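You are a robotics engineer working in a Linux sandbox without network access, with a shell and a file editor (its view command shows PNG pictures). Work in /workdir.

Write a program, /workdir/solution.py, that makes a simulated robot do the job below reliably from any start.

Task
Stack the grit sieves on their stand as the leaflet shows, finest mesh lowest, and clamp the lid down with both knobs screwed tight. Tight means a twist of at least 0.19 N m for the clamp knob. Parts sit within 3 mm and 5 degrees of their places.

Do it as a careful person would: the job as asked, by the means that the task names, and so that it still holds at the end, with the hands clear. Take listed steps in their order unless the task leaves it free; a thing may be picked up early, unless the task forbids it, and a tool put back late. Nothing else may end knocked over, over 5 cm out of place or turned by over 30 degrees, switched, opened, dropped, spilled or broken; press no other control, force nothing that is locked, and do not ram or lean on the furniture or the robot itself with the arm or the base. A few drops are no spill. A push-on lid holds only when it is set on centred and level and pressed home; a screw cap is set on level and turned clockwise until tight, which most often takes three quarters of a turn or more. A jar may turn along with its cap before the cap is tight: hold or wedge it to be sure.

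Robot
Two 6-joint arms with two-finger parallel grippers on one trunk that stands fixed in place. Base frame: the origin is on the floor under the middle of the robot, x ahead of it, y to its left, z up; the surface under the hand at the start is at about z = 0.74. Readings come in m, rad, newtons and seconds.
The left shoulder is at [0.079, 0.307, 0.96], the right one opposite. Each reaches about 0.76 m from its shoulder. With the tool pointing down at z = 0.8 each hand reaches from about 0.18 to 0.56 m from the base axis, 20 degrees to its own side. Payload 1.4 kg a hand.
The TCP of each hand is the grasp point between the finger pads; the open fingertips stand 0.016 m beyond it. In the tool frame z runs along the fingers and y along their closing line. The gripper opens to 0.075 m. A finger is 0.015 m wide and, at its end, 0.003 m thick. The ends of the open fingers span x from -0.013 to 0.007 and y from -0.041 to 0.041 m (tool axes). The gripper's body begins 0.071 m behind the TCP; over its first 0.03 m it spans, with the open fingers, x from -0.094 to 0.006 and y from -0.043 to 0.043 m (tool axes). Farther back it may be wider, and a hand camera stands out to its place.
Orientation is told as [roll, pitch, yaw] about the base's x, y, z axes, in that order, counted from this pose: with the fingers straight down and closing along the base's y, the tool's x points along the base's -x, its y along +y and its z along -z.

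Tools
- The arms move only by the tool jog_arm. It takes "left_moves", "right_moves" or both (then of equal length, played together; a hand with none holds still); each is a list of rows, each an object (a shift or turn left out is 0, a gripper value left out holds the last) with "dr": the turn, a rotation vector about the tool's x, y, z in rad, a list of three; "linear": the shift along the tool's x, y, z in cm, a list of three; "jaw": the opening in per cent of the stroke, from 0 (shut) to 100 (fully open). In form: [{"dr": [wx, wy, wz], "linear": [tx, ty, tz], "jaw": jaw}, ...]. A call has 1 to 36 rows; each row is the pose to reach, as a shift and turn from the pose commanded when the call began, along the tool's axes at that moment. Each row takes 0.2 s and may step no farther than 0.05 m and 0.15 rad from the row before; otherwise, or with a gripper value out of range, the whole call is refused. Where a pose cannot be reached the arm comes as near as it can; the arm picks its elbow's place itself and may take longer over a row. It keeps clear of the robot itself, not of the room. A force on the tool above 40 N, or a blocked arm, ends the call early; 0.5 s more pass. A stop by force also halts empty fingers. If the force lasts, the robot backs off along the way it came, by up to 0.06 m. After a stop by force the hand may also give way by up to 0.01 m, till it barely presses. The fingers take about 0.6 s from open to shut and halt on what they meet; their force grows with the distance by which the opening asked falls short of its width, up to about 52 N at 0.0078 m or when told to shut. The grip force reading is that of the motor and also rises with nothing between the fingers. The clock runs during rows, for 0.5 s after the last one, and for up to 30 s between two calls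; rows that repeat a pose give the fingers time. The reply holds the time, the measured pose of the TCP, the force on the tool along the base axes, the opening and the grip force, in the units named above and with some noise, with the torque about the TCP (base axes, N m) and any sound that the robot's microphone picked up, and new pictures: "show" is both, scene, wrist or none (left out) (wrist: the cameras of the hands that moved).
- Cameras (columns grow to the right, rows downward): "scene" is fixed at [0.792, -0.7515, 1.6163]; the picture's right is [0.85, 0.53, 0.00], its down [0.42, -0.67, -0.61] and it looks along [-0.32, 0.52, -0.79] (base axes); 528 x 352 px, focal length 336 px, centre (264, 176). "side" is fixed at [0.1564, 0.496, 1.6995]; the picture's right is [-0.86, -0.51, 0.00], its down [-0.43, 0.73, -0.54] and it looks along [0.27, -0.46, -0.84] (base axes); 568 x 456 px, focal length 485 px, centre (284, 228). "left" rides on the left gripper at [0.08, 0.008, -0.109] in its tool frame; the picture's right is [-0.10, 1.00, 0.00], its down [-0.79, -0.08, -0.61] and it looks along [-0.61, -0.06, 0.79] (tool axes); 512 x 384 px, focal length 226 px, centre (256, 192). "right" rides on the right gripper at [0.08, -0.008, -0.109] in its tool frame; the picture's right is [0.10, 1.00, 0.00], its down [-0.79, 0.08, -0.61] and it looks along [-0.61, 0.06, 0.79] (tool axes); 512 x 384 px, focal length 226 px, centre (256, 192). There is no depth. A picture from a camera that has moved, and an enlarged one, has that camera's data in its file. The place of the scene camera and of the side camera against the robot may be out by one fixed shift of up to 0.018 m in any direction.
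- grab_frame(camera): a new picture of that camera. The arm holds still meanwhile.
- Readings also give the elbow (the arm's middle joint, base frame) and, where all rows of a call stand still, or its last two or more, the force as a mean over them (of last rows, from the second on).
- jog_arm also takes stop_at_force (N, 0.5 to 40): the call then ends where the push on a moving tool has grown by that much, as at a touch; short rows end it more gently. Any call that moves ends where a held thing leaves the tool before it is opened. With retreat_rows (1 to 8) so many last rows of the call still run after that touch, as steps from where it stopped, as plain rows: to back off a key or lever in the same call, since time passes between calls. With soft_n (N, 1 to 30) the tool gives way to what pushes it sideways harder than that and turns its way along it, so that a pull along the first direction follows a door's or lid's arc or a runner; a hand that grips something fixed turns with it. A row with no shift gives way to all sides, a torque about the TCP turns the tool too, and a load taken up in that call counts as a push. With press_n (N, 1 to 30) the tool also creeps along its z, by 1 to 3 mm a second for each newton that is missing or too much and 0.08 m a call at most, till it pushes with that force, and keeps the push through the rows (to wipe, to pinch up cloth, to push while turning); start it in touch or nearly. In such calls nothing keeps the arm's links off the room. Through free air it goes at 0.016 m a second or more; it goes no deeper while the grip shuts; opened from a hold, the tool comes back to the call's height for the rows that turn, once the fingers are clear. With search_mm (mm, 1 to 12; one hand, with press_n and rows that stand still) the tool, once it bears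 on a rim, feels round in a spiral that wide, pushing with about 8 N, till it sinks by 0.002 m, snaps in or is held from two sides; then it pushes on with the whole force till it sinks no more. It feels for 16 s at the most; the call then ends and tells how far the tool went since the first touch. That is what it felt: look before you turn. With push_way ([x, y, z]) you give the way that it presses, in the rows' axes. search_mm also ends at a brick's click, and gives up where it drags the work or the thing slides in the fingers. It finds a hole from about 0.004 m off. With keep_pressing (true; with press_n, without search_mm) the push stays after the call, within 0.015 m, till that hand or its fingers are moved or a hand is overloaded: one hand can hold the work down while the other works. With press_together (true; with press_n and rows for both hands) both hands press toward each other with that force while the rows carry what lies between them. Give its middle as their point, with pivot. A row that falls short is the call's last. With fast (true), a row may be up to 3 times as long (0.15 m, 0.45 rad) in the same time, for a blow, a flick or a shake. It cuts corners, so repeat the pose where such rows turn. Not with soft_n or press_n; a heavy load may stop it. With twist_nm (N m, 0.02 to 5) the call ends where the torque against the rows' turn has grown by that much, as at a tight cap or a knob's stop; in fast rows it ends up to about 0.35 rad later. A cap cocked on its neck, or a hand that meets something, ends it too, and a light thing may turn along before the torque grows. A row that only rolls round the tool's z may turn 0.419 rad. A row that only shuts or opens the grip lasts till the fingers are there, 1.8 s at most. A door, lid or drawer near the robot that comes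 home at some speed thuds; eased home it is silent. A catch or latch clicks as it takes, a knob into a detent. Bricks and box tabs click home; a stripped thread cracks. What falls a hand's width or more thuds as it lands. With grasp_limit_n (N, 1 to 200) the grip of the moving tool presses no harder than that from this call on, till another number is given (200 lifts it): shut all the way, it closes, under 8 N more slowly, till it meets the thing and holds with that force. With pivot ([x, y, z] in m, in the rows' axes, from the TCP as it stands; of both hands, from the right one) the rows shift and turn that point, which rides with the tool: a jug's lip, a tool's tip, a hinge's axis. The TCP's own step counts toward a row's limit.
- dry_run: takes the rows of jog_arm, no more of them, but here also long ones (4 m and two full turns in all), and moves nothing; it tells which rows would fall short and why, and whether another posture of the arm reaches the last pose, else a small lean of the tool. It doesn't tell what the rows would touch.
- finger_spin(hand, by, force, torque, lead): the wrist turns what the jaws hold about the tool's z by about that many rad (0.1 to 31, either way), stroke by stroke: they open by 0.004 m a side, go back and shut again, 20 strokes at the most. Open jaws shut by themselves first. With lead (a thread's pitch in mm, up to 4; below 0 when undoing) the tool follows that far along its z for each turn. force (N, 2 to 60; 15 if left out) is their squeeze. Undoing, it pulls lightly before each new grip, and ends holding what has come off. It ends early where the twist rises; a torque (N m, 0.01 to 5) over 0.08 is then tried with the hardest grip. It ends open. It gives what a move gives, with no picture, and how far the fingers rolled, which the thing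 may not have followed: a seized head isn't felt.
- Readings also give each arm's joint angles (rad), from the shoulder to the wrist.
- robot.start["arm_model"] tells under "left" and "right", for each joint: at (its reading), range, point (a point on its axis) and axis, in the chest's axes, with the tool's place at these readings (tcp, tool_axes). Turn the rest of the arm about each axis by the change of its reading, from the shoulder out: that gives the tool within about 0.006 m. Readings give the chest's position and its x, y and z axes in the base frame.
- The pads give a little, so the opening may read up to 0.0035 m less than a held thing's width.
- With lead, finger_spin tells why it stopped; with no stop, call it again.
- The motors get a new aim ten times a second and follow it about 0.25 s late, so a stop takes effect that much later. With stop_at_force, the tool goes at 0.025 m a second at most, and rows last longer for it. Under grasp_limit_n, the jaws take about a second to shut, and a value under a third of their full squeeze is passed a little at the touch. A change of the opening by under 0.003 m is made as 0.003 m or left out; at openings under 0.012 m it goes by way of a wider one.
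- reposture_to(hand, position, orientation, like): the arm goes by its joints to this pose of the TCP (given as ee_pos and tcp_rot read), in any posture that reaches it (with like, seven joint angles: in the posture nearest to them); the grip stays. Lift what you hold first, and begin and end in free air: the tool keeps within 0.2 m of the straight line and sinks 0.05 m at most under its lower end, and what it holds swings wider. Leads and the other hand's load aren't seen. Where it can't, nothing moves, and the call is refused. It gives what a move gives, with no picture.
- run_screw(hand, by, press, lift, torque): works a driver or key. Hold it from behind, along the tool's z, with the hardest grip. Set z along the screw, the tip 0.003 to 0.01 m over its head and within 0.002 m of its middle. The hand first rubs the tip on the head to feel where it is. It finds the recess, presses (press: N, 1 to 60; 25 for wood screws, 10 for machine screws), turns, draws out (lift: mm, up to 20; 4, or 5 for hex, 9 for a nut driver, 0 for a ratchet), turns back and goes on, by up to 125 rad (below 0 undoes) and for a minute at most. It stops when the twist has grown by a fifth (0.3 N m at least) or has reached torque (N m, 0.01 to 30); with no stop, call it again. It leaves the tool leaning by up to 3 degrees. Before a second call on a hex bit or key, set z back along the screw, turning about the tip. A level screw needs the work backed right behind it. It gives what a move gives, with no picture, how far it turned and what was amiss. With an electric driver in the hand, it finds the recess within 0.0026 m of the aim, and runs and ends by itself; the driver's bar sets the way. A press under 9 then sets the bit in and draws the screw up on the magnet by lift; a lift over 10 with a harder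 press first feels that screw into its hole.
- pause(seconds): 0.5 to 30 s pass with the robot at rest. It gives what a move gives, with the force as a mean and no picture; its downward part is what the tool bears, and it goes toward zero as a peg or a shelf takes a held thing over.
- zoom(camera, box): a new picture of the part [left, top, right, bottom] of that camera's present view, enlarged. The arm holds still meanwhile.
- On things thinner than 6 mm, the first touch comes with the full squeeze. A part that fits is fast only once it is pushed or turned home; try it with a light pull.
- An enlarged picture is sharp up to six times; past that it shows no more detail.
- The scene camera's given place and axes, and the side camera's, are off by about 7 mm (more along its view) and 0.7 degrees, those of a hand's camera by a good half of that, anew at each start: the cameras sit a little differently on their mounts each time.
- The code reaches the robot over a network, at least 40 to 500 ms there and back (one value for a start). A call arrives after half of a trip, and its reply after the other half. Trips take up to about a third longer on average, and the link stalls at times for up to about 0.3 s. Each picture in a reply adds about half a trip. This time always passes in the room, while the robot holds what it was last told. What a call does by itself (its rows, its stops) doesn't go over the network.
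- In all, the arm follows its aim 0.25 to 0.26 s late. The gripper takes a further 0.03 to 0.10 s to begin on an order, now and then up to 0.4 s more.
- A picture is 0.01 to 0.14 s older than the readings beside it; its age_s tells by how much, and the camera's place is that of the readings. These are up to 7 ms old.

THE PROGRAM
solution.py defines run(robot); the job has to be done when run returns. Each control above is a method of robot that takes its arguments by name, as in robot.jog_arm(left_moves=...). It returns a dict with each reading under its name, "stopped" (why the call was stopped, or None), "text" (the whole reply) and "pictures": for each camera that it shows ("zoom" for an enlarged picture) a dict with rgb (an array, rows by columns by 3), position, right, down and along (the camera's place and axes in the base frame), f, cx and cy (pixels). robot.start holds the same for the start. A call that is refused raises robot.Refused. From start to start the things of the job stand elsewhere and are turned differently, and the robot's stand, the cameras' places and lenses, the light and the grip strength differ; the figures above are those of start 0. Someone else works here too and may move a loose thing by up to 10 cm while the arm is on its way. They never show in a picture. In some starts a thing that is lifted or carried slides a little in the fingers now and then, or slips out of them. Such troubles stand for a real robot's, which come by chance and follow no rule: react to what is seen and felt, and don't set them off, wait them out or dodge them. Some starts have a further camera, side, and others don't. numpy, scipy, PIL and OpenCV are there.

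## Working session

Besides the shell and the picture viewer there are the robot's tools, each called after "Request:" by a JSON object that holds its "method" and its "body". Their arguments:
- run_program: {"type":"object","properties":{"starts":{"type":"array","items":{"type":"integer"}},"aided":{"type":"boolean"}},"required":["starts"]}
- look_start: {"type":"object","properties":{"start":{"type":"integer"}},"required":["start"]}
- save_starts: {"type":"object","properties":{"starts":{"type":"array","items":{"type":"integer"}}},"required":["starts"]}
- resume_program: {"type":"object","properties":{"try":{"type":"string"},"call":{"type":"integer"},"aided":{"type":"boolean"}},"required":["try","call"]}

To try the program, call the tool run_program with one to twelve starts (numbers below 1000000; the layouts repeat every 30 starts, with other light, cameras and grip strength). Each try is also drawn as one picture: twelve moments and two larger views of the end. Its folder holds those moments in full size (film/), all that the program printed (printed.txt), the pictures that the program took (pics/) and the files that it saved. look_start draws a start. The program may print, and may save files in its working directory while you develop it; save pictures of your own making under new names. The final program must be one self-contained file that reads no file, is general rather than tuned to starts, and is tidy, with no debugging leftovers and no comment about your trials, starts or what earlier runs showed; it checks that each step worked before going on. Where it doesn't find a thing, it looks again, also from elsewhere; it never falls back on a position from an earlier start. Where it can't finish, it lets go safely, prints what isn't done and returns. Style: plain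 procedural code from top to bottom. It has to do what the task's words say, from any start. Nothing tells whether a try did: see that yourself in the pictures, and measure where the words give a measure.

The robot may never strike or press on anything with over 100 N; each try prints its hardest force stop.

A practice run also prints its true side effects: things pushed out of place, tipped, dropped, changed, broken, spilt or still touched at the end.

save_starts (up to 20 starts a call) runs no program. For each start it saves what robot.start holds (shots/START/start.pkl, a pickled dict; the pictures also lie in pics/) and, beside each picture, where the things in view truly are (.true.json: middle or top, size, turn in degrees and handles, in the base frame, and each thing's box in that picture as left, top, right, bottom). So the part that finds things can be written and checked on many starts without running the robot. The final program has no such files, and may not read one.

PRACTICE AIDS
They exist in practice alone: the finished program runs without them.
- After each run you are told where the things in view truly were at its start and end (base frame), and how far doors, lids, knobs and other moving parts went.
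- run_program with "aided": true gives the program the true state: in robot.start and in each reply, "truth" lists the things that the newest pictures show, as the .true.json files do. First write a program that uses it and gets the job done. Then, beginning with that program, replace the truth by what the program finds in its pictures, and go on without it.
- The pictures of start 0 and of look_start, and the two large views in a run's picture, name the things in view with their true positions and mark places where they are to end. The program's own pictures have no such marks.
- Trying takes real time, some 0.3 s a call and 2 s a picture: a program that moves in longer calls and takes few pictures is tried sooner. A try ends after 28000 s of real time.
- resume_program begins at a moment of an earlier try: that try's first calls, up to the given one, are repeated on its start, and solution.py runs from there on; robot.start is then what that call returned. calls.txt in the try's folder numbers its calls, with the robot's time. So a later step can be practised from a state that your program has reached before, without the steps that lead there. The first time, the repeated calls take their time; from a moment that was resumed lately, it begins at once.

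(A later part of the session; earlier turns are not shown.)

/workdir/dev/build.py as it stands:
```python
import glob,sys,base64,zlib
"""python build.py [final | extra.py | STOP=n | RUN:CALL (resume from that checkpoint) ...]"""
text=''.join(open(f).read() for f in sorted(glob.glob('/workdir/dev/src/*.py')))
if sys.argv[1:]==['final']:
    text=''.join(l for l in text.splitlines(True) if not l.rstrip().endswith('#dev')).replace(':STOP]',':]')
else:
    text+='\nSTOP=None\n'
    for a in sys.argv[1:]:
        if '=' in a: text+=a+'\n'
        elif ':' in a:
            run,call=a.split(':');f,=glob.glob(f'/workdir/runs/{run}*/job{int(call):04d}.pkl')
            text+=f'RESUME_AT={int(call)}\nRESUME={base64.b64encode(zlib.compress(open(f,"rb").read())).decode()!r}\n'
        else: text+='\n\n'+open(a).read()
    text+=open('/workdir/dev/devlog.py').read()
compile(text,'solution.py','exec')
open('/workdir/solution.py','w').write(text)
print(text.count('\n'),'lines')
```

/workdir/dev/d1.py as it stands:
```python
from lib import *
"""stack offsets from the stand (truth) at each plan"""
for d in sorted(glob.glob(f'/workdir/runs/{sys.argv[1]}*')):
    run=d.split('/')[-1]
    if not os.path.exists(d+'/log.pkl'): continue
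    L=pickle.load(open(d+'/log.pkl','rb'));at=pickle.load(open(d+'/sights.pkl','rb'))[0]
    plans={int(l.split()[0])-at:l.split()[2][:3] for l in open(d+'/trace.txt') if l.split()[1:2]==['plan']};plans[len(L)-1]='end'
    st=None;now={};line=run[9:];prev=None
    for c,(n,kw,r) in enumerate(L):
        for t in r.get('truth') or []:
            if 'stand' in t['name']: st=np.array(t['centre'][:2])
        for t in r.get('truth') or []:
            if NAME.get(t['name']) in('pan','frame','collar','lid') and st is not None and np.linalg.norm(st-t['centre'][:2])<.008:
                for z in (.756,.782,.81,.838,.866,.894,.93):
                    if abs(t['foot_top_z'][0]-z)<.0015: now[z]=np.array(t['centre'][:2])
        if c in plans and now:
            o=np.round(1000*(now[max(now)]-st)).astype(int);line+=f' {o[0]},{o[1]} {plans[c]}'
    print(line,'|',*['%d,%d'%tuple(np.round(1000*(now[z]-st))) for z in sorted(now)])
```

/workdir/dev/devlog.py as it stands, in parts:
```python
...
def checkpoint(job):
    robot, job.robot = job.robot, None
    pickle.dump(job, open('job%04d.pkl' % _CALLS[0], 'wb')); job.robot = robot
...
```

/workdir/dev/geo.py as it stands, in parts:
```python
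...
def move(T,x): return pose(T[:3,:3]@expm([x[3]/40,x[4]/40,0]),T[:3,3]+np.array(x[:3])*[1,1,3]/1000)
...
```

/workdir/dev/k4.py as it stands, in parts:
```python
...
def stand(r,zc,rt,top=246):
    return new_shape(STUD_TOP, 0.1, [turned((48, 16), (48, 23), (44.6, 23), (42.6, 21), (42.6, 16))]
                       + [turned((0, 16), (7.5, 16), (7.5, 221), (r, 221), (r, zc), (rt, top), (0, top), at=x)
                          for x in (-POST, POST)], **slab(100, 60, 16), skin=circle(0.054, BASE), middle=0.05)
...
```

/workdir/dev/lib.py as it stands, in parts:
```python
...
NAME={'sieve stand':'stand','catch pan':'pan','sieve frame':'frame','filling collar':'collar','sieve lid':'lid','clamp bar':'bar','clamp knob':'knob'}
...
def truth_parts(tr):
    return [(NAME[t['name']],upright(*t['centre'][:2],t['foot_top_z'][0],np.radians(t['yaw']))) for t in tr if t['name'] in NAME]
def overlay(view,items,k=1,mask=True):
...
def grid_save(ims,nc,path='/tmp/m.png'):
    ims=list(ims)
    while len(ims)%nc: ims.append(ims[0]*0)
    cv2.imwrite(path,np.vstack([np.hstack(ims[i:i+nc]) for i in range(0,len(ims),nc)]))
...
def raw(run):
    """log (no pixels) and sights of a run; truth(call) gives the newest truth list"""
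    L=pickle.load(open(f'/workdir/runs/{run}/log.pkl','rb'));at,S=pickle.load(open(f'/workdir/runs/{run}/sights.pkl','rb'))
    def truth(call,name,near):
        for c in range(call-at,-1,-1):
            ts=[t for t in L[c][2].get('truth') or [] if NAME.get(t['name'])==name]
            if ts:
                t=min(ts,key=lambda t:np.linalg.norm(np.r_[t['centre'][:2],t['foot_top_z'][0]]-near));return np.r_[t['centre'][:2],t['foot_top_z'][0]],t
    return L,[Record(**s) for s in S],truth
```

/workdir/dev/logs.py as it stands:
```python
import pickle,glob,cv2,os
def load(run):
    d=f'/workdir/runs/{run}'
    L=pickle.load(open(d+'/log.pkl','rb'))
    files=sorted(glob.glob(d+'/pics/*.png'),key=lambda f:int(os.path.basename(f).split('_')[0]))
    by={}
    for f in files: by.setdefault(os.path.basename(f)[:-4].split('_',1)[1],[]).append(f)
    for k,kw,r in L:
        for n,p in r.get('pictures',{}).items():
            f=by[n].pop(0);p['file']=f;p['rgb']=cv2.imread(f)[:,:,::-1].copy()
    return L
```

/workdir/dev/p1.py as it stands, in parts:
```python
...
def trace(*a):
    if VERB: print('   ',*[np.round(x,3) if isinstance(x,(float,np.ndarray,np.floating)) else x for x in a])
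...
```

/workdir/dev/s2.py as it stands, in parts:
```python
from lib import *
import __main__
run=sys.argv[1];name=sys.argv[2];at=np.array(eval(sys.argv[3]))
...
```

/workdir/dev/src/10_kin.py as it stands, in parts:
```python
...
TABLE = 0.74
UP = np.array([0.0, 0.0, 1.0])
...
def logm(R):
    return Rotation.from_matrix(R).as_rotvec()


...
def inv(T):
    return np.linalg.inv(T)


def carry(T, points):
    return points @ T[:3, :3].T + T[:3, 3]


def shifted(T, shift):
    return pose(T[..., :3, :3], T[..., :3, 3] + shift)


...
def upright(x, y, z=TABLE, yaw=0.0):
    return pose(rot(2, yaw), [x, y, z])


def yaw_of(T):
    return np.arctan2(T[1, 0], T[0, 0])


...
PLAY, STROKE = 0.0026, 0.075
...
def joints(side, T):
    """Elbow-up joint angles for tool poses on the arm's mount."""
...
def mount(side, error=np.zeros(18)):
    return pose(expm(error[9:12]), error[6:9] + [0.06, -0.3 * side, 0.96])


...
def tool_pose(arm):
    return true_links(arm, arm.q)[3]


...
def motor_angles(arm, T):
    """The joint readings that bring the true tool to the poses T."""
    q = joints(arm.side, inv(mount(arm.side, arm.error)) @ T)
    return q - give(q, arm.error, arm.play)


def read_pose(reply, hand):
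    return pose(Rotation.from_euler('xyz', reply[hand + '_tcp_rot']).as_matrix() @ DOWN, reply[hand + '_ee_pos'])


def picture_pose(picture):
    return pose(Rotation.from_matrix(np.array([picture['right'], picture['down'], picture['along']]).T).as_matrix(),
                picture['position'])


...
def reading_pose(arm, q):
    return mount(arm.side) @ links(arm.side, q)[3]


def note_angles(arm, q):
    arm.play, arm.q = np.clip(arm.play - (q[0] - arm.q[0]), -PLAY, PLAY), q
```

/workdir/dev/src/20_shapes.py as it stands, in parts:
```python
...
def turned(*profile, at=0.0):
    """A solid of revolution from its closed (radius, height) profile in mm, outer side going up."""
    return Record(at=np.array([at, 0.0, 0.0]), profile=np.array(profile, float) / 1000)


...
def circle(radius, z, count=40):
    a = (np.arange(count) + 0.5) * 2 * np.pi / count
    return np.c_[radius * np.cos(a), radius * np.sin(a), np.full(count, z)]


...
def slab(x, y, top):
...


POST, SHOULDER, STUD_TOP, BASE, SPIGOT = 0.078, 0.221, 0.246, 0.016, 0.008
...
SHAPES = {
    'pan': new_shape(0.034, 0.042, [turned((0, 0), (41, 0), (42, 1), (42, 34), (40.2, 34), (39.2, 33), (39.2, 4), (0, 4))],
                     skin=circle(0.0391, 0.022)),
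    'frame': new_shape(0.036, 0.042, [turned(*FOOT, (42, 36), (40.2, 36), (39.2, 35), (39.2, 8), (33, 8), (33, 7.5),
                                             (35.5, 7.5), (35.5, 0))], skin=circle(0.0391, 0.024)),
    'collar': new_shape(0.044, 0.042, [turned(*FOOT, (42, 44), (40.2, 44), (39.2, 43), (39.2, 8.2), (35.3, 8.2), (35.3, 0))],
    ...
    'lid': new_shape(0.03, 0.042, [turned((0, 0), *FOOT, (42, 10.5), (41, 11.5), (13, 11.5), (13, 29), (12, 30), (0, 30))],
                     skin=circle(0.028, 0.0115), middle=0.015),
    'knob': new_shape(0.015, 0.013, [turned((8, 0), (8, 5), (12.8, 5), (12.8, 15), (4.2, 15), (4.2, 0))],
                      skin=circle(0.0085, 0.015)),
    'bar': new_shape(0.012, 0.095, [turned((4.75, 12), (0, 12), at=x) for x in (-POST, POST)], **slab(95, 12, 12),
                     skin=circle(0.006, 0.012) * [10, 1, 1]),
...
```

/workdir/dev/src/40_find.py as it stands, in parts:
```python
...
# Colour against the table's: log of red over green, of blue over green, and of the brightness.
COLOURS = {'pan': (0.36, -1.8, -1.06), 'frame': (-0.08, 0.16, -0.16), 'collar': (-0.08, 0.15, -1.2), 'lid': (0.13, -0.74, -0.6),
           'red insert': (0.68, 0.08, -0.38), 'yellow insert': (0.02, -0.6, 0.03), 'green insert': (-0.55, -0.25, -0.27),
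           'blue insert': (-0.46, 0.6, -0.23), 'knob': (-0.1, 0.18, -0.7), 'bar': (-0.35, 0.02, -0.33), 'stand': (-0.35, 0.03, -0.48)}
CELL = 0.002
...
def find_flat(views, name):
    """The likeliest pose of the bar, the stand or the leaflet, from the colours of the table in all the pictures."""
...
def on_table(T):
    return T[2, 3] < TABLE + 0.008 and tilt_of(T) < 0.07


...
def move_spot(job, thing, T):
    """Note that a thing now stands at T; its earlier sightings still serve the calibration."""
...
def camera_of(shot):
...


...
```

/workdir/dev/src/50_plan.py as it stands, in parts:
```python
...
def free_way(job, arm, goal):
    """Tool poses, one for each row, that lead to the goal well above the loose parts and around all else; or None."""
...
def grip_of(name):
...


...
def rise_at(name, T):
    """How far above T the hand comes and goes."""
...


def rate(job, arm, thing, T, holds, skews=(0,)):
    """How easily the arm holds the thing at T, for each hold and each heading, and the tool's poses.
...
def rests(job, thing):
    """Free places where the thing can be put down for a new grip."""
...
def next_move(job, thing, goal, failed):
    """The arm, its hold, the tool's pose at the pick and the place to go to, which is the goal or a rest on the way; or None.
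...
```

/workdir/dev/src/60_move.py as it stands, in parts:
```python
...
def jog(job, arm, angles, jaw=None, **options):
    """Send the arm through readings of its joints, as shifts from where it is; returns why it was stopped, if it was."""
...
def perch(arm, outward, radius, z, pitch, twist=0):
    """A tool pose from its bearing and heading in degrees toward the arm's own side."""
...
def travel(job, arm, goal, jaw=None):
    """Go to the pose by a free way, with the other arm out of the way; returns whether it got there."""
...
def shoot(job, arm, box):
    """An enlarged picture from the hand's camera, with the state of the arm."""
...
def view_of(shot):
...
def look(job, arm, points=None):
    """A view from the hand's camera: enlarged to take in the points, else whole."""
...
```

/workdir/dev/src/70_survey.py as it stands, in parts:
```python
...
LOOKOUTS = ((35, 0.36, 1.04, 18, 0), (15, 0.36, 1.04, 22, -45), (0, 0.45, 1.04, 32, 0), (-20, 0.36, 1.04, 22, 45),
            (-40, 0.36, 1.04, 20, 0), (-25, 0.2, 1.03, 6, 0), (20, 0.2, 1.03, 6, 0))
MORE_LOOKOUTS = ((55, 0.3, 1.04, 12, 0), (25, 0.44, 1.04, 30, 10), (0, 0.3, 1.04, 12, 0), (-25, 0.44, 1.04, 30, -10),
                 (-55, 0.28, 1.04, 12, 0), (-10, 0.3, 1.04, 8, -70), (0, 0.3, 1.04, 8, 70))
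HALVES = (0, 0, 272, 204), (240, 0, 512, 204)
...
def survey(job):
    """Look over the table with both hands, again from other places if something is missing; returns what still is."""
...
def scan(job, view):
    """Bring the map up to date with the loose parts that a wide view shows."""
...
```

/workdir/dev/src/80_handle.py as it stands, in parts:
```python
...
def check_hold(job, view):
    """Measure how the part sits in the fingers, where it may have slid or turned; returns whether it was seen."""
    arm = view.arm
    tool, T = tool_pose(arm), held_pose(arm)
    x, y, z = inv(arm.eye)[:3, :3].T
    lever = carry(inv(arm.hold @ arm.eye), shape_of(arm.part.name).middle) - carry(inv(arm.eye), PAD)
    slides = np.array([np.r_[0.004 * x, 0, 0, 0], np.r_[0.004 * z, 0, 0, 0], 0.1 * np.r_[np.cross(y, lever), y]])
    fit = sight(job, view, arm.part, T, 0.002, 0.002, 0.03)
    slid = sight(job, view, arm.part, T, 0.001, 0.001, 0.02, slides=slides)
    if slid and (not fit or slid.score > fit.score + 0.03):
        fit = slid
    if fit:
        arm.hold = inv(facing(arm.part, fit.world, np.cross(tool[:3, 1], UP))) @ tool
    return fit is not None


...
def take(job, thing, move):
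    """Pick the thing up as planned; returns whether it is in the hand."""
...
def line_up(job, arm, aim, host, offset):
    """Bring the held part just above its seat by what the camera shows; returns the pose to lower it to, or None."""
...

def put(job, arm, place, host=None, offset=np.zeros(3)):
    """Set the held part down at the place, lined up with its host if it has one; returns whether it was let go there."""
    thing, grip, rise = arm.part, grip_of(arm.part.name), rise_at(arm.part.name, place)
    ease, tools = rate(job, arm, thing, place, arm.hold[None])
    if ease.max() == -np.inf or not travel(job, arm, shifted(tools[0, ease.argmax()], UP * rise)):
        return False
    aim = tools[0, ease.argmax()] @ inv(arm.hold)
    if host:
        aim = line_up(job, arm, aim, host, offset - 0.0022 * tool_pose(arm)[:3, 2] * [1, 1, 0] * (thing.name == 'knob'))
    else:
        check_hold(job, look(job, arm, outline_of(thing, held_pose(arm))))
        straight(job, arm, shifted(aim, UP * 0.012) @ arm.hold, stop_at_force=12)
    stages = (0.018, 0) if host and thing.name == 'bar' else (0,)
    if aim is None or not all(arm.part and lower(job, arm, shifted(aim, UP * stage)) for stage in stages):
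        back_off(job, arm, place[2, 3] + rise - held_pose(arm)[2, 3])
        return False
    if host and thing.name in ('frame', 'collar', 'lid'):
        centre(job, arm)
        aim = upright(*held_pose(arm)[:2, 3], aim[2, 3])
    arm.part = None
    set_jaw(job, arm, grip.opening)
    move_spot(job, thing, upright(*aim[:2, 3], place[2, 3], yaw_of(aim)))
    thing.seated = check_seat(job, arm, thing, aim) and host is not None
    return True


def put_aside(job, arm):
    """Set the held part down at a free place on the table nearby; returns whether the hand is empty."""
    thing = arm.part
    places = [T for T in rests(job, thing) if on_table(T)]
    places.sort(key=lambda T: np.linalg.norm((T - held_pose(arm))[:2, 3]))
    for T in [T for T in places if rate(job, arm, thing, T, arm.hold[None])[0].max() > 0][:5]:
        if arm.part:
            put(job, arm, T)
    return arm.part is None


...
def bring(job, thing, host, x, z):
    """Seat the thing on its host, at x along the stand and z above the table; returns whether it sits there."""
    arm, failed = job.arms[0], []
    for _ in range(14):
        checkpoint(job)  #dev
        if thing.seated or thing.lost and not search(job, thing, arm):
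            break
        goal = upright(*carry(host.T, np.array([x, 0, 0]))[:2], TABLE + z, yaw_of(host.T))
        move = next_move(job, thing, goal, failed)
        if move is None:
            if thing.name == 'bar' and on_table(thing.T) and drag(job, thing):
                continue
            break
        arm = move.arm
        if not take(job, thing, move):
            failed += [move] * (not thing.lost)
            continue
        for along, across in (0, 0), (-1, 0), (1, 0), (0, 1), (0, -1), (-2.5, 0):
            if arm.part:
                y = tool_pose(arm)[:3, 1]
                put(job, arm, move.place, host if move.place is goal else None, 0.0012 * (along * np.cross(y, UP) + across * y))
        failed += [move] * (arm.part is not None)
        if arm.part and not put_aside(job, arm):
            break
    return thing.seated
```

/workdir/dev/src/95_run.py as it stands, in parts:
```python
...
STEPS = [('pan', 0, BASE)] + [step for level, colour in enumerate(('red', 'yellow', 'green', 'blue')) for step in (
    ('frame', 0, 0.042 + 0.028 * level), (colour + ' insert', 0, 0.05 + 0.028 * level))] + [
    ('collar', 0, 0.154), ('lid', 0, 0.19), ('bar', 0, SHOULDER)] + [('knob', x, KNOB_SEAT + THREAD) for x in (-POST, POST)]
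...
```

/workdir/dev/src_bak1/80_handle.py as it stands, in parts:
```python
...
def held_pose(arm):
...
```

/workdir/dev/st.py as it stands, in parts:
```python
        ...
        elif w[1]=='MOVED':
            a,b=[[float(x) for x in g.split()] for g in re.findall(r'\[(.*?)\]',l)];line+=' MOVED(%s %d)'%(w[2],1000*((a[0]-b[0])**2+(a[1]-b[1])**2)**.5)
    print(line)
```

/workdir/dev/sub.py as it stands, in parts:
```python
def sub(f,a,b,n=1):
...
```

```bash
cd /workdir/dev && python - <<'E'
from sub import *
sub('src/40_find.py',"""COLOURS = {'pan': (0.36, -1.8, -1.06), 'frame': (-0.08, 0.16, -0.16), 'collar': (-0.08, 0.15, -1.2), 'lid': (0.13, -0.74, -0.6),
           'red insert': (0.68, 0.08, -0.38), 'yellow insert': (0.02, -0.6, 0.03), 'green insert': (-0.55, -0.25, -0.27),
           'blue insert': (-0.46, 0.6, -0.23), 'knob'""","""COLOURS = {'pan': (0.34, -1.8, -0.95), 'frame': (-0.08, 0.16, -0.08), 'collar': (-0.08, 0.15, -1.2), 'lid': (-0.1, 0.18, -0.6),
           'red insert': (0.72, 0.08, -0.35), 'yellow insert': (0.02, -0.68, 0.08), 'green insert': (-0.6, -0.27, -0.25),
           'blue insert': (-0.48, 0.62, -0.2), 'knob'""")
sub('src/20_shapes.py',"skin=circle(0.028, 0.0115)","skin=circle(0.007, 0.03)")
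E
cat sub.py; python st.py 021 | grep -E "==|DROP|MOVED|NOT|STOP|SOUND|none|REFUSED|knob" | cut -c1-170; python d1.py 021 | sed 's/ .*|/ |/'
```

```text
def sub(f,a,b,n=1):
    s=open('/workdir/dev/src/'+f).read();assert s.count(a)>=1,(f,a);open('/workdir/dev/src/'+f,'w').write(s.replace(a,b) if n==0 else s.replace(a,b,n))
def cut(f,a,b,new):
    s=open('/workdir/dev/src/'+f).read();i=s.index(a);j=s.index(b,i+1) if b else len(s);open('/workdir/dev/src/'+f,'w').write(s[:i]+new+s[j:])
== 021_start31 The sieves are stacked and clamped.
 351 knob   r35  m m m d[0.3 0.4 -0.1]0.0
 376 knob   r15  m m m m m d[-0 0.3 0.2]0.2
== 021_start33 The sieves are stacked and clamped.
 401 knob   r30* d[0.3 -0.1 0.8]0.1
 419 knob   l45  m m m m m d[0.7 -0.2 0.1]0.1
 451 knob   l35  m m m d[0.9 -0.3 -0.1]0.0
== 021_start34 The sieves are stacked and clamped.
 388 knob   r35  m m m d[1.2 -0.1 0.7]0.2
 412 knob   r45  m m m m d[-0.1 -0.2 0.1]0.0
== 021_start36 The sieves are stacked and clamped.
 374 knob   r30  m m m m m m d[0.9 0.1 -0.2]0.2
 409 knob   r45  m m m d[0.3 0.4 0.1]0.2
== 021_start40 The sieves are stacked and clamped.
 363 knob   l40  m m m m m m d[1.0 -0.2 1.3]0.5
 400 knob   l15  m m m m m d[-0.1 -0.4 -0.9]0.1
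== 021_start42 The sieves are stacked and clamped.
 350 knob   l35  m m m d[0.5 0.2 -0.1]0.0
 375 knob   r40  m m m d[0 -0.4 0.6]0.4
== 021_start43 The sieves are stacked and clamped.
 176 frame  l30  DROPPED frame [0.583 0.284 0.837] MOVED(frame 8)
 353 knob   r40  m m m m d[0.7 0.4 0.1]0.0
 382 knob   r0 * d[-0 1.0 -0.4]0.1
 400 knob   l25  m m m d[1.2 -0.5 -0.7]0.2
== 021_start44 The sieves are stacked and clamped.
 380 knob   r40  m m d[0.6 0 0.1]0.0
 401 knob   r15  m m m d[-0.5 -0 -0.7]0.0
== 021_start45 Not done: could not seat the bar
 185 frame  l40  DROPPED frame [0.575 0.282 0.83] MOVED(frame 15)
 371 bar    l80  m m d[-3.1 1.4 9.3]1.4 m m d[-2.7 -0.9 9.0]1.7 m m d[-1.6 -0.9 5.3]0.7 m m d[-2.2 1.0 8.1]1.1 m m m d[0.6 -1.2 4.3]2.1 m m m d[-2.5 -0.4 9.0]1.4 STOP rea
== 021_start47 The sieves are stacked and clamped.
 256 blue i l20  MOVED(blue 67)
 375 knob   l25  m m d[0.6 -0 0.5]2.2
 397 knob   r40  m m d[0.3 -0.1 -0]0.1
== 021_start48 The sieves are stacked and clamped.
 403 knob   r0 * d[-0.5 -2.8 -0.6]0.2
 421 knob   l40  m m m d[-0.4 -0.6 0.5]0.0
 447 knob   r40  m m m d[0.6 0.1 0.2]0.2
== 021_start49 Not done: could not find: lid
31 | 0,0 0,0 1,0 0,0 -1,1 -1,0 0,0
33 | 0,1 0,0 0,-1 1,0 0,0 0,0 0,0
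34 | 1,0 1,-1 1,-1 1,0 1,1 1,0 0,0
36 | 1,-1 1,-1 0,-1 1,-1 0,0 0,0 1,0
40 | 0,1 0,0 0,1 0,1 1,0 1,-1 0,-1
42 | 1,-1 2,-1 2,-1 1,0 1,0 0,0 -1,0
43 | 0,0 0,0 0,0 0,0 0,0 0,0 0,-1
44 | 0,0 0,1 0,2 0,1 -1,0 -1,-1 0,-1
45 | 0,0 1,0 1,1 0,0 -1,1 -2,1 -3,0
47 | 0,1 0,1 1,0 0,0 1,1 0,1 0,1
48 | 1,0 1,0 1,0 0,0 1,0 1,0 0,0
49 |Traceback (most recent call last):
  File "<stdin>", line 2, in <module>
  File "/workdir/dev/sub.py", line 2, in sub
    s=open('/workdir/dev/src/'+f).read();assert s.count(a)>=1,(f,a);open('/workdir/dev/src/'+f,'w').write(s.replace(a,b) if n==0 else s.replace(a,b,n))
      ~~~~^^^^^^^^^^^^^^^^^^^^^^^
FileNotFoundError: [Errno 2] No such file or directory: '/workdir/dev/src/src/40_find.py'
```

```bash
cd /workdir/dev && python - <<'E'
from sub import *
sub('40_find.py',"""COLOURS = {'pan': (0.36, -1.8, -1.06), 'frame': (-0.08, 0.16, -0.16), 'collar': (-0.08, 0.15, -1.2), 'lid': (0.13, -0.74, -0.6),
           'red insert': (0.68, 0.08, -0.38), 'yellow insert': (0.02, -0.6, 0.03), 'green insert': (-0.55, -0.25, -0.27),
           'blue insert': (-0.46, 0.6, -0.23), 'knob'""","""COLOURS = {'pan': (0.34, -1.8, -0.95), 'frame': (-0.08, 0.16, -0.08), 'collar': (-0.08, 0.15, -1.2), 'lid': (-0.1, 0.18, -0.6),
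           'red insert': (0.72, 0.08, -0.35), 'yellow insert': (0.02, -0.68, 0.08), 'green insert': (-0.6, -0.27, -0.25),
           'blue insert': (-0.48, 0.62, -0.2), 'knob'""")
sub('20_shapes.py',"skin=circle(0.028, 0.0115)","skin=circle(0.007, 0.03)")
sub('20_shapes.py',"[turned((4.75, 12), (0, 12), at=x) for x in (-POST, POST)], **slab(95, 12, 12),","[turned((4.75, z), (0, z), at=x) for x in (-POST, POST) for z in (0, 12)], **slab(95, 11.85, 12),")
sub('80_handle.py',"slid.score > fit.score + 0.03","slid.score > fit.score + 0.06")
sub('80_handle.py',"""        for along, across in (0, 0), (-1, 0), (1, 0), (0, 1), (0, -1), (-2.5, 0):
            if arm.part:
                y = tool_pose(arm)[:3, 1]
                put(job, arm, move.place, host if move.place is goal else None, 0.0012 * (along * np.cross(y, UP) + across * y))
""","""        for ahead, aside in (0, 0), (1, 0), (-1, 0), (0, 1), (0, -1), (2, 0), (-2, 0):
            if arm.part:
                put(job, arm, move.place, host if move.place is goal else None,
                    ahead * (0.0025 if thing.name == 'bar' else 0.0014), aside * 0.0012)
""")
sub('80_handle.py',"def put(job, arm, place, host=None, offset=np.zeros(3)):","def put(job, arm, place, host=None, ahead=0.0, aside=0.0):")
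sub('80_handle.py',"""        aim = line_up(job, arm, aim, host, offset - 0.0022 * tool_pose(arm)[:3, 2] * [1, 1, 0] * (thing.name == 'knob'))
""","""        y, z = tool_pose(arm)[:3, 1:3].T
        aim = line_up(job, arm, aim, host, ahead * np.cross(y, UP) + aside * y - 0.0022 * z * [1, 1, 0] * (thing.name == 'knob'))
""")
sub('80_handle.py',"""    places = [T for T in rests(job, thing) if on_table(T)]
    places.sort(key=lambda T: np.linalg.norm((T - held_pose(arm))[:2, 3]))
""","""    places = sorted(rests(job, thing), key=lambda T: (not on_table(T), np.linalg.norm((T - held_pose(arm))[:2, 3])))
""")
sub('80_handle.py','at a free place on the table nearby','at a free place nearby')
E
for f in ../runs/0{1,2}*/trace.txt; do grep -B1 DROPPED $f | grep -v "^--" | paste - - | sed "s|^|$(echo $f | cut -d/ -f3) |" | sed 's/err .*row/row/; s/(left hand.*\t/ /; s/(right hand.*\t/ /' | cut -c1-170; done
```

```text
011_start0 219   jog l 17 None  row 8  219 DROPPED frame [0.351 0.007 0.907]
011_start0 415   jog r 22 None  row 10  415 DROPPED lid [0.581 -0.26 0.966]
011_start0 428   jog r 9 None  row 6  428 DROPPED lid [0.588 -0.329 0.827]
015_start0 467   jog r 9 None  row 6  467 DROPPED bar [0.311 -0.117 0.812]
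016_start0 519   jog r 3 None {'stop_at_force': 8} err [-17.6 15.8 20.2] F [0.6 0.4 0.5] M [-0.04 0.03 0] w 0 	519 DROPPED knob [0.438 -0.154 1.0]
020_start16 229   jog l 28 None  row 8  229 DROPPED frame [0.538 0.293 0.915]
021_start43 186   jog l 10 None  row 7  186 DROPPED frame [0.583 0.284 0.837]
021_start45 195   jog l 10 None  row 7  195 DROPPED frame [0.575 0.282 0.83]
```

```bash
cd /workdir/dev && cat > x7.py <<'E'
def assemble(job):
    if survey(job): return 'survey'
    rng = np.random.default_rng(int(1e5 * job.stand.T[0, 3]))
    parts = [t for t in job.things if not t.seated]
    steps = {}
    for name, x, z in STEPS: steps.setdefault(name, []).append((x, z))
    count = 0
    for thing in [parts[i] for _ in range(2) for i in rng.permutation(len(parts))]:
        if thing.lost or count >= 22: continue
        x, z = steps[thing.name][rng.integers(len(steps[thing.name]))]
        goal = upright(*carry(job.stand.T, np.array([x, 0, 0]))[:2], TABLE + z, yaw_of(job.stand.T))
        move = next_move(job, thing, goal, [])
        if move is None or not take(job, thing, move): continue
        arm = move.arm
        ease, tools = rate(job, arm, thing, move.place, arm.hold[None])
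        way = free_way(job, arm, shifted(tools[0, ease.argmax()], UP * rise_at(thing.name, move.place))) if ease.max() > -np.inf else None
        if way is None:
            put_aside(job, arm); continue
        k = rng.integers(len(way)); count += 1
        q = motor_angles(arm, way[:k + 3]); k0 = max(0, len(q) - 36)
        if k0: jog(job, arm, q[:k0])
        if not arm.part: continue
        rows = [{'dr': logm(s[:3, :3]).tolist(), 'linear': (100 * s[:3, 3]).tolist(), **({'jaw': 100 * (grip_of(thing.name).width + 0.008) / STROKE} if i + k0 >= k else {})}
                for i, s in enumerate(inv(reading_pose(arm, arm.q)) @ reading_pose(arm, q[k0:]))]
        job.robot.jog_arm(**{arm.hand + '_moves': rows})
        r = job.robot.pause(seconds=1.5)
        note_angles(arm, joints(arm.side, inv(mount(arm.side)) @ read_pose(r, arm.hand))); arm.width = r[arm.hand + '_grip_width']
        at = way[k] @ inv(arm.hold)
        move_spot(job, thing, upright(*at[:2, 3])); thing.lost, arm.part = True, None
        first = _CALLS[0]; checkpoint(job)
        scan(job, look(job, arm))
        last = thing.T[:3, 3].copy()
        for entry in sorted([(a, *l) for a in job.arms for l in LOOKOUTS + MORE_LOOKOUTS], key=lambda e: np.linalg.norm(carry(inv(perch(*e) @ e[0].eye), last) - [0, -0.1, 0.33]))[:3]:
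            if thing.lost and travel(job, entry[0], perch(*entry), STROKE):
                for box in HALVES: scan(job, view_of(shoot(job, entry[0], box)))
        job.robot.grab_frame(camera='scene')
        trace('DROPTEST', thing.name.replace(' ', '_'), first, k, len(way), 'lost' if thing.lost else 'found', at[:3, 3], thing.T[:3, 3])
    return 'drop test'
E
python build.py x7.py
```

```text
1716 lines
```

Request:
{"method": "run_program", "body": {"starts": [61,63,66,70,73,79], "aided": true}}

```text
start 61: the program ran to its end; ended at 195 s after 93 calls; force stops 0; side effects: none; picture: runs/022_start61/film.png
truly, at the start (base frame, m): sieve stand middle [0.504, -0.221, 0.863], turned 9.0 degrees; catch pan middle [0.364, -0.056, 0.757], turned -74.0 degrees; sieve frame middle [0.52, -0.064, 0.758], turned -24.0 degrees; red mesh insert middle [0.451, -0.377, 0.752], turned 23.0 degrees; sieve frame middle [0.44, 0.071, 0.758], turned -103.0 degrees; yellow mesh insert middle [0.308, -0.578, 0.752], turned -81.0 degrees; sieve frame middle [0.468, 0.21, 0.758], turned 141.0 degrees; green mesh insert middle [0.276, -0.208, 0.752], turned 51.0 degrees; sieve frame middle [0.306, 0.072, 0.758], turned -78.0 degrees; blue mesh insert middle [0.498, -0.547, 0.752], turned -136.0 degrees; filling collar middle [0.297, 0.236, 0.762], turned 112.0 degrees; sieve lid middle [0.334, -0.76, 0.755], turned -156.0 degrees; clamp bar middle [0.259, -0.379, 0.746], turned 78.0 degrees; clamp knob middle [0.388, -0.632, 0.747], turned 25.0 degrees; clamp knob middle [0.395, -0.492, 0.747], turned -157.0 degrees; small blue echeveria middle [0.336, 0.621, 0.77], turned -90.0 degrees
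truly, at the end (base frame, m): sieve stand middle [0.504, -0.221, 0.863], turned 9.0 degrees; catch pan middle [0.364, -0.056, 0.757], turned -74.0 degrees; sieve frame middle [0.52, -0.064, 0.758], turned -24.0 degrees; red mesh insert middle [0.451, -0.377, 0.752], turned 23.0 degrees; sieve frame middle [0.44, 0.071, 0.758], turned -103.0 degrees; yellow mesh insert middle [0.308, -0.578, 0.752], turned -81.0 degrees; sieve frame middle [0.468, 0.21, 0.758], turned 141.0 degrees; green mesh insert middle [0.276, -0.208, 0.752], turned 51.0 degrees; sieve frame middle [0.306, 0.072, 0.758], turned -78.0 degrees; blue mesh insert middle [0.498, -0.547, 0.752], turned -136.0 degrees; filling collar middle [0.297, 0.236, 0.762], turned 112.0 degrees; sieve lid middle [0.334, -0.76, 0.755], turned -156.0 degrees; clamp bar middle [0.259, -0.379, 0.746], turned 78.0 degrees; clamp knob middle [0.388, -0.632, 0.747], turned 25.0 degrees; clamp knob middle [0.395, -0.492, 0.747], turned -157.0 degrees; small blue echeveria middle [0.336, 0.621, 0.77], turned -90.0 degrees
Not done: survey

start 63: the program ran to its end; ended at 834 s after 373 calls; force stops 0; side effects: sieve collar on the floor; sieve lid was dropped, not set down; sieve pan was dropped, not set down; picture: runs/022_start63/film.png
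truly, at the start (base frame, m): sieve stand middle [0.535, 0.049, 0.863], turned -139.0 degrees; catch pan middle [0.464, 0.227, 0.757], turned -77.0 degrees; sieve frame middle [0.478, 0.399, 0.758], turned 112.0 degrees; red mesh insert middle [0.522, -0.126, 0.752], turned -95.0 degrees; sieve frame middle [0.605, 0.3, 0.758], turned -2.0 degrees; yellow mesh insert middle [0.417, -0.425, 0.752], turned 37.0 degrees; sieve frame middle [0.325, 0.482, 0.758], turned -144.0 degrees; green mesh insert middle [0.295, -0.184, 0.752], turned -145.0 degrees; sieve frame middle [0.304, 0.098, 0.758], turned -145.0 degrees; blue mesh insert middle [0.476, -0.258, 0.752], turned -173.0 degrees; filling collar middle [0.279, 0.339, 0.762], turned 85.0 degrees; sieve lid middle [0.578, -0.417, 0.755], turned 177.0 degrees; clamp bar middle [0.388, 0.048, 0.746], turned -90.0 degrees; clamp knob middle [0.604, -0.124, 0.747], turned -58.0 degrees; clamp knob middle [0.441, -0.113, 0.747], turned 106.0 degrees
truly, at the end (base frame, m): sieve stand middle [0.535, 0.049, 0.863], turned -139.0 degrees; catch pan middle [0.352, 0.03, 0.765], turned -37.0 degrees; sieve frame middle [0.527, 0.115, 0.778], turned 105.0 degrees; red mesh insert middle [0.433, 0.091, 0.752], turned -46.0 degrees; sieve frame middle [0.539, 0.205, 0.782], turned -12.0 degrees; yellow mesh insert middle [0.483, 0.155, 0.752], turned 68.0 degrees; sieve frame middle [0.374, 0.407, 0.758], turned -147.0 degrees; green mesh insert middle [0.483, 0.044, 0.774], turned -112.0 degrees; sieve frame middle [0.416, 0.089, 0.772], turned -93.0 degrees; blue mesh insert middle [0.412, -0.138, 0.761], turned -145.0 degrees; filling collar middle [0.898, 0.542, 0.022], turned 121.0 degrees; sieve lid middle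 [0.575, -0.067, 0.755], turned -109.0 degrees; clamp bar middle [0.384, 0.048, 0.746], turned -87.0 degrees; clamp knob middle [0.604, -0.124, 0.747], turned -58.0 degrees; clamp knob middle [0.442, -0.112, 0.747], turned 107.0 degrees
Not done: drop test

start 66: the program ran to its end; ended at 993 s after 469 calls; force stops 0; side effects: sieve frame was dropped, not set down; sieve frame was dropped, not set down; sieve lid was dropped, not set down; picture: runs/022_start66/film.png
truly, at the start (base frame, m): sieve stand middle [0.477, 0.054, 0.863], turned -85.0 degrees; catch pan middle [0.247, 0.158, 0.757], turned -172.0 degrees; sieve frame middle [0.464, 0.225, 0.758], turned -76.0 degrees; red mesh insert middle [0.47, -0.128, 0.752], turned -95.0 degrees; sieve frame middle [0.304, 0.275, 0.758], turned 110.0 degrees; yellow mesh insert middle [0.294, -0.347, 0.752], turned -163.0 degrees; sieve frame middle [0.559, 0.513, 0.758], turned -124.0 degrees; green mesh insert middle [0.365, -0.165, 0.752], turned -178.0 degrees; sieve frame middle [0.455, 0.35, 0.758], turned -176.0 degrees; blue mesh insert middle [0.46, -0.234, 0.752], turned -88.0 degrees; filling collar middle [0.328, 0.465, 0.762], turned -65.0 degrees; sieve lid middle [0.248, -0.142, 0.755], turned -79.0 degrees; clamp bar middle [0.348, 0.074, 0.746], turned -81.0 degrees; clamp knob middle [0.615, -0.301, 0.747], turned -95.0 degrees; clamp knob middle [0.323, -0.24, 0.747], turned -63.0 degrees
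truly, at the end (base frame, m): sieve stand middle [0.477, 0.054, 0.863], turned -85.0 degrees; catch pan middle [0.434, 0.084, 0.78], turned 106.0 degrees; sieve frame middle [0.38, 0.209, 0.758], turned 73.0 degrees; red mesh insert middle [0.36, -0.08, 0.752], turned -58.0 degrees; sieve frame middle [0.426, 0.083, 0.811], turned 92.0 degrees; yellow mesh insert middle [0.491, 0.022, 0.792], turned -110.0 degrees; sieve frame middle [0.471, 0.265, 0.758], turned -150.0 degrees; green mesh insert middle [0.494, 0.022, 0.768], turned -148.0 degrees; sieve frame middle [0.32, 0.013, 0.765], turned 55.0 degrees; blue mesh insert middle [0.371, -0.008, 0.769], turned -113.0 degrees; filling collar middle [0.376, 0.407, 0.762], turned -73.0 degrees; sieve lid middle [0.343, -0.107, 0.765], turned -36.0 degrees; clamp bar middle [0.348, 0.074, 0.746], turned -80.0 degrees; clamp knob middle [0.519, -0.257, 0.753], turned -79.0 degrees; clamp knob middle [0.444, 0.137, 0.763], turned -89.0 degrees
Not done: drop test

start 70: the program ran to its end; ended at 1096 s after 482 calls; force stops 0; side effects: sieve bar was dropped, not set down; sieve frame was dropped, not set down; sieve lid was dropped, not set down; picture: runs/022_start70/film.png
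truly, at the start (base frame, m): sieve stand middle [0.488, 0.143, 0.863], turned 145.0 degrees; catch pan middle [0.265, 0.194, 0.757], turned -90.0 degrees; sieve frame middle [0.488, 0.345, 0.758], turned -175.0 degrees; red mesh insert middle [0.441, -0.019, 0.752], turned -89.0 degrees; sieve frame middle [0.255, 0.451, 0.758], turned -7.0 degrees; yellow mesh insert middle [0.253, 0.076, 0.752], turned 94.0 degrees; sieve frame middle [0.318, 0.329, 0.758], turned -7.0 degrees; green mesh insert middle [0.298, -0.238, 0.752], turned 156.0 degrees; sieve frame middle [0.495, 0.475, 0.758], turned -15.0 degrees; blue mesh insert middle [0.43, -0.188, 0.752], turned -131.0 degrees; filling collar middle [0.393, 0.605, 0.762], turned -155.0 degrees; sieve lid middle [0.474, -0.34, 0.755], turned -81.0 degrees; clamp bar middle [0.336, 0.15, 0.746], turned -90.0 degrees; clamp knob middle [0.367, -0.077, 0.747], turned 179.0 degrees; clamp knob middle [0.32, -0.012, 0.747], turned 100.0 degrees
truly, at the end (base frame, m): sieve stand middle [0.488, 0.143, 0.863], turned 145.0 degrees; catch pan middle [0.277, 0.212, 0.757], turned -86.0 degrees; sieve frame middle [0.274, 0.211, 0.788], turned 140.0 degrees; red mesh insert middle [0.453, 0.043, 0.759], turned -125.0 degrees; sieve frame middle [0.467, 0.151, 0.788], turned -71.0 degrees; yellow mesh insert middle [0.357, 0.196, 0.752], turned -173.0 degrees; sieve frame middle [0.36, 0.206, 0.772], turned -51.0 degrees; green mesh insert middle [0.523, 0.001, 0.752], turned -119.0 degrees; sieve frame middle [0.336, 0.309, 0.758], turned -6.0 degrees; blue mesh insert middle [0.496, 0.147, 0.772], turned -39.0 degrees; filling collar middle [0.586, 0.287, 0.762], turned 126.0 degrees; sieve lid middle [0.486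, 0.053, 0.778], turned -30.0 degrees; clamp bar middle [0.367, 0.051, 0.746], turned 20.0 degrees; clamp knob middle [0.414, 0.143, 0.763], turned -158.0 degrees; clamp knob middle [0.403, 0.003, 0.747], turned -138.0 degrees
Not done: drop test

start 73: the program ran to its end; ended at 998 s after 472 calls; force stops 0; side effects: sieve bar was dropped, not set down; sieve lid was dropped, not set down; sieve frame was dropped, not set down; picture: runs/022_start73/film.png
truly, at the start (base frame, m): sieve stand middle [0.496, 0.1, 0.863], turned -90.0 degrees; catch pan middle [0.31, 0.263, 0.757], turned 8.0 degrees; sieve frame middle [0.45, 0.265, 0.758], turned -95.0 degrees; red mesh insert middle [0.312, -0.149, 0.752], turned -10.0 degrees; sieve frame middle [0.626, 0.101, 0.758], turned 89.0 degrees; yellow mesh insert middle [0.528, -0.297, 0.752], turned 42.0 degrees; sieve frame middle [0.597, 0.326, 0.758], turned 166.0 degrees; green mesh insert middle [0.426, -0.152, 0.752], turned -121.0 degrees; sieve frame middle [0.362, 0.386, 0.758], turned 153.0 degrees; blue mesh insert middle [0.33, -0.299, 0.752], turned -126.0 degrees; filling collar middle [0.682, 0.493, 0.762], turned 171.0 degrees; sieve lid middle [0.673, -0.298, 0.755], turned 161.0 degrees; clamp bar middle [0.335, 0.023, 0.746], turned 62.0 degrees; clamp knob middle [0.557, -0.122, 0.747], turned 139.0 degrees; clamp knob middle [0.43, -0.41, 0.747], turned 102.0 degrees
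truly, at the end (base frame, m): 
Not done: drop test

start 79: the program ran to its end; ended at 820 s after 438 calls; force stops 0; side effects: none; picture: runs/022_start79/film.png
truly, at the start (base frame, m): sieve stand middle [0.459, -0.263, 0.863], turned -8.0 degrees; catch pan middle [0.317, 0.059, 0.757], turned 1.0 degrees; sieve frame middle [0.518, -0.109, 0.758], turned -98.0 degrees; red mesh insert middle [0.455, -0.451, 0.752], turned 33.0 degrees; sieve frame middle [0.461, 0.17, 0.758], turned 128.0 degrees; yellow mesh insert middle [0.212, -0.543, 0.752], turned -80.0 degrees; sieve frame middle [0.45, 0.304, 0.758], turned 88.0 degrees; green mesh insert middle [0.219, -0.36, 0.752], turned 13.0 degrees; sieve frame middle [0.204, 0.087, 0.758], turned 161.0 degrees; blue mesh insert middle [0.328, -0.453, 0.752], turned -80.0 degrees; filling collar middle [0.305, 0.296, 0.762], turned 117.0 degrees; sieve lid middle [0.42, -0.671, 0.755], turned -153.0 degrees; clamp bar middle [0.266, -0.206, 0.746], turned -65.0 degrees; clamp knob middle [0.272, -0.672, 0.747], turned -25.0 degrees; clamp knob middle [0.322, -0.616, 0.747], turned 121.0 degrees; small blue echeveria middle [0.286, 0.671, 0.77], turned -90.0 degrees
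truly, at the end (base frame, m): 
Not done: drop test
```

```bash
cd /workdir/dev && export OMP_NUM_THREADS=1; python - <<'E'
from lib import *
job=pickle.load(open(sorted(glob.glob('/workdir/runs/022_start61/job*.pkl'))[0],'rb'))
for t in job.things: print(t.name,np.round(t.T[:2,3],3),[round(s.score,2) for s in job.sightings if s.spot is t])
print([(s.name,np.round((camera_of(s)@s.T)[:3,3],3),round(s.score,2)) for s in job.sightings if s.spot is None])
E
cat > dr1.py <<'E'
from lib import *
import re
def drops(run):
    L=pickle.load(open(f'/workdir/runs/{run}/log.pkl','rb'))
    for l in open(f'/workdir/runs/{run}/trace.txt'):
        if 'DROPTEST' in l:
            w=l.split();c=int(w[0]);name=w[2].replace('_',' ');at,est=[np.array([float(x) for x in g.split()]) for g in re.findall(r'\[(.*?)\]',l)]
            tr=L[c][2]['truth'];ts=[t for t in tr if NAME.get(t['name'])==name]
            t=min(ts,key=lambda t:np.linalg.norm(np.array(t['centre'][:2])-at[:2])) if ts else None
            yield Record(run=run,name=name,first=int(w[3]),last=c,lost=w[6]=='lost',at=at,est=est,t=t,truth=tr)
if __name__=='__main__':
  for run in '63 66 70 73 79'.split():
    line=run+': '
    for d in drops('022_start'+run):
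        t=d.t
        line+='%s h%d '%(d.name[:3],1000*(d.at[2]-TABLE))+('?' if t is None else 'd%d z%d t%d'%(1000*np.linalg.norm(np.array(t['centre'][:2])-d.at[:2]),1000*(t['foot_top_z'][0]-TABLE),t.get('tilt',0)))+(' L' if d.lost else '')+' | '
    print(line)
E
python dr1.py
```

```text
blue insert [ 0.492 -0.548] [np.float64(0.67), np.float64(0.65), np.float64(0.6), np.float64(0.6), np.float64(0.44), np.float64(0.66), np.float64(0.49), np.float64(0.62)]
collar [0.289 0.239] [np.float64(0.33), np.float64(0.49), np.float64(0.36), np.float64(0.56), np.float64(0.35)]
frame [0.433 0.073] [np.float64(0.51), np.float64(0.38), np.float64(0.47), np.float64(0.45), np.float64(0.45), np.float64(0.44), np.float64(0.51), np.float64(0.44), np.float64(0.55), np.float64(0.46), np.float64(0.46), np.float64(0.33)]
frame [ 0.513 -0.062] [np.float64(0.43), np.float64(0.3), np.float64(0.35), np.float64(0.3), np.float64(0.5), np.float64(0.46), np.float64(0.46), np.float64(0.51), np.float64(0.51), np.float64(0.29), np.float64(0.44), np.float64(0.43), np.float64(0.45)]
frame [0.298 0.074] [np.float64(0.5), np.float64(0.33), np.float64(0.47), np.float64(0.52), np.float64(0.39), np.float64(0.46), np.float64(0.42), np.float64(0.33), np.float64(0.49), np.float64(0.52), np.float64(0.29), np.float64(0.42)]
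frame [0.461 0.212] [np.float64(0.51), np.float64(0.32), np.float64(0.46), np.float64(0.41), np.float64(0.36), np.float64(0.45), np.float64(0.46), np.float64(0.53), np.float64(0.42), np.float64(0.46)]
green insert [ 0.268 -0.207] [np.float64(0.63), np.float64(0.6), np.float64(0.53), np.float64(0.56), np.float64(0.66), np.float64(0.65), np.float64(0.63)]
knob [ 0.389 -0.492] [np.float64(0.73), np.float64(0.74), np.float64(0.76), np.float64(0.76), np.float64(0.79), np.float64(0.78), np.float64(0.76), np.float64(0.74), np.float64(0.69)]
knob [ 0.381 -0.633] [np.float64(0.66), np.float64(0.74), np.float64(0.74), np.float64(0.65), np.float64(0.62), np.float64(0.61), np.float64(0.66), np.float64(0.76)]
lid [ 0.327 -0.761] [np.float64(0.58), np.float64(0.58), np.float64(0.6)]
pan [ 0.356 -0.055] [np.float64(0.56), np.float64(0.55), np.float64(0.5), np.float64(0.32), np.float64(0.33), np.float64(0.41), np.float64(0.43), np.float64(0.58), np.float64(0.46), np.float64(0.54), np.float64(0.48), np.float64(0.27), np.float64(0.47)]
red insert [ 0.445 -0.376] [np.float64(0.5), np.float64(0.53), np.float64(0.57), np.float64(0.48), np.float64(0.66), np.float64(0.63), np.float64(0.58), np.float64(0.6), np.float64(0.71), np.float64(0.65)]
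yellow insert [ 0.302 -0.579] [np.float64(0.49), np.float64(0.41), np.float64(0.72), np.float64(0.73), np.float64(0.55)]
stand [ 0.497 -0.22 ] [np.float64(0.24), np.float64(0.21), np.float64(0.34), np.float64(0.22), np.float64(0.24), np.float64(0.33), np.float64(0.17), np.float64(0.27), np.float64(0.4), np.float64(0.33), np.float64(0.26), np.float64(0.43), np.float64(0.4)]
bar [ 0.252 -0.379] [np.float64(0.8), np.float64(0.46), np.float64(0.49), np.float64(0.44), np.float64(0.77)]
[('frame', array([ 0.479, -0.158,  0.753]), np.float64(0.35)), ('pan', array([ 0.356, -0.036,  0.724]), np.float64(0.32))]
63: yel h191 d19 z-4 t14 | lid h185 d24 z0 t0 | col h73 d638 z-740 t0 L | gre h94 d19 z0 t0 | fra h71 d23 z0 t0 | fra h104 d25 z12 t11 L | red h102 d36 z-7 t43 L | fra h69 d18 z0 t0 | blu h117 d20 z0 t14 L | fra h93 d36 z9 t8 L | pan h260 d6 z-8 t42 L | gre h157 d45 z9 t40 L | yel h81 d40 z0 t0 | fra h72 d35 z13 t9 L | lid h260 d94 z0 t0 | 
66: fra h135 d9 z0 t0 | kno h171 d17 z0 t0 | kno h161 d14 z0 t0 | red h83 d20 z0 t0 | fra h151 d83 z12 t0 L | gre h97 d19 z0 t0 | pan h84 d31 z11 t11 L | col h94 d26 z0 t0 | fra h101 d47 z24 t40 L | lid h81 d24 z0 t0 | fra h185 d75 z24 t40 | yel h79 d5 z0 t0 | gre h149 d20 z16 t180 L | kno h106 d18 z0 t90 L | fra h102 d9 z0 t0 | red h88 d2 z0 t0 | fra h84 d34 z0 t0 | kno h250 d39 z16 t0 L | lid h172 d59 z-2 t16 | fra h71 d26 z15 t51 L | blu h260 d65 z-11 t133 L | yel h121 d26 z40 t0 L | 
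70: col h174 d149 z0 t180 | lid h194 d29 z0 t0 | bar h260 d114 z0 t172 | yel h197 d14 z0 t0 | kno h253 d12 z16 t0 L | fra h205 d9 z18 t13 L | fra h115 d35 z0 t0 | red h129 d46 z-6 t21 L | blu h178 d17 z13 t21 L | kno h121 d70 z0 t180 | gre h125 d55 z-2 t15 | fra h108 d13 z3 t15 L | fra h95 d16 z17 t14 L | bar h251 d112 z0 t0 | fra h112 d12 z0 t0 | kno h156 d48 z-4 t25 | red h166 d38 z-3 t12 | lid h176 d28 z11 t12 L | 
73: pan h72 d40 z0 t0 | lid h190 d27 z0 t0 | fra h130 d13 z11 t15 L | gre h189 d21 z-1 t14 | col h131 d560 z-12 t90 L | blu h132 d9 z0 t0 | kno h71 d22 z0 t0 | red h123 d13 z23 t0 L | fra h138 d16 z0 t0 | yel h72 d37 z0 t0 | bar h260 d22 z23 t0 L | kno h72 d29 z0 t0 | fra h95 d18 z31 t3 L | fra h82 d47 z0 t0 | blu h195 d30 z21 t11 L | pan h69 d47 z0 t0 | yel h127 d33 z0 t0 | fra h128 d5 z31 t3 L | fra h196 d9 z0 t0 | kno h260 d74 z22 t118 L | lid h228 d208 z-15 t44 L | kno h260 ? | 
79: red h183 d182 z0 t0 | col h93 d41 z0 t0 | fra h125 d62 z0 t0 | kno h223 d14 z0 t0 | pan h69 d17 z0 t0 | gre h114 d12 z0 t0 | kno h221 d19 z0 t0 L | yel h112 d36 z-3 t12 | lid h104 d34 z0 t0 | fra h172 d11 z0 t0 | fra h111 d17 z13 t1 L | blu h74 d5 z0 t0 | fra h76 d66 z0 t180 L | fra h124 d3 z16 t0 L | blu h164 d7 z51 t1 L | lid h144 d22 z-6 t19 | col h103 ? | pan h162 ? L | fra h99 ? L | yel h170 ? L | gre h150 ? | 
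```

```bash
cd /workdir/dev && export OMP_NUM_THREADS=1 && cat > s6.py <<'E'
from lib import *
def shots_of(run):
    f=sorted(glob.glob(f'/workdir/runs/{run}/job*.pkl'))[0];job=pickle.load(open(f,'rb'));out=[]
    for c,(n,kw,r) in enumerate(load(run)[:min(int(f[-8:-4]),90)+1]):
        if n=='zoom' and tuple(kw['box']) in HALVES:
            arm=[a for a in job.arms if a.hand==kw['camera']][0];p=r['pictures']['zoom']
            out.append(Record(picture=p,arm=arm,q=joints(arm.side, inv(mount(arm.side)) @ picture_pose(p) @ inv(arm.lens.T)),play=0.,opening=.075))
    return job,out
if __name__=='__main__':
    job,sh=shots_of(sys.argv[1]);T=find_flat(map(view_of,sh),'leaflet');print(T if T is None else (T[:3,3],np.degrees(yaw_of(T))))
    ims=[overlay(view_of(sh[i]),[(SHAPES['leaflet'],inv(camera_of(sh[i]))@T,(0,255,0))] if T is not None else []) for i in (18,19,20)]
    grid_save(ims,3)
E
python s6.py 022_start61
```

```text
(array([ 0.957, -0.487,  0.74 ]), np.float64(0.0))
```

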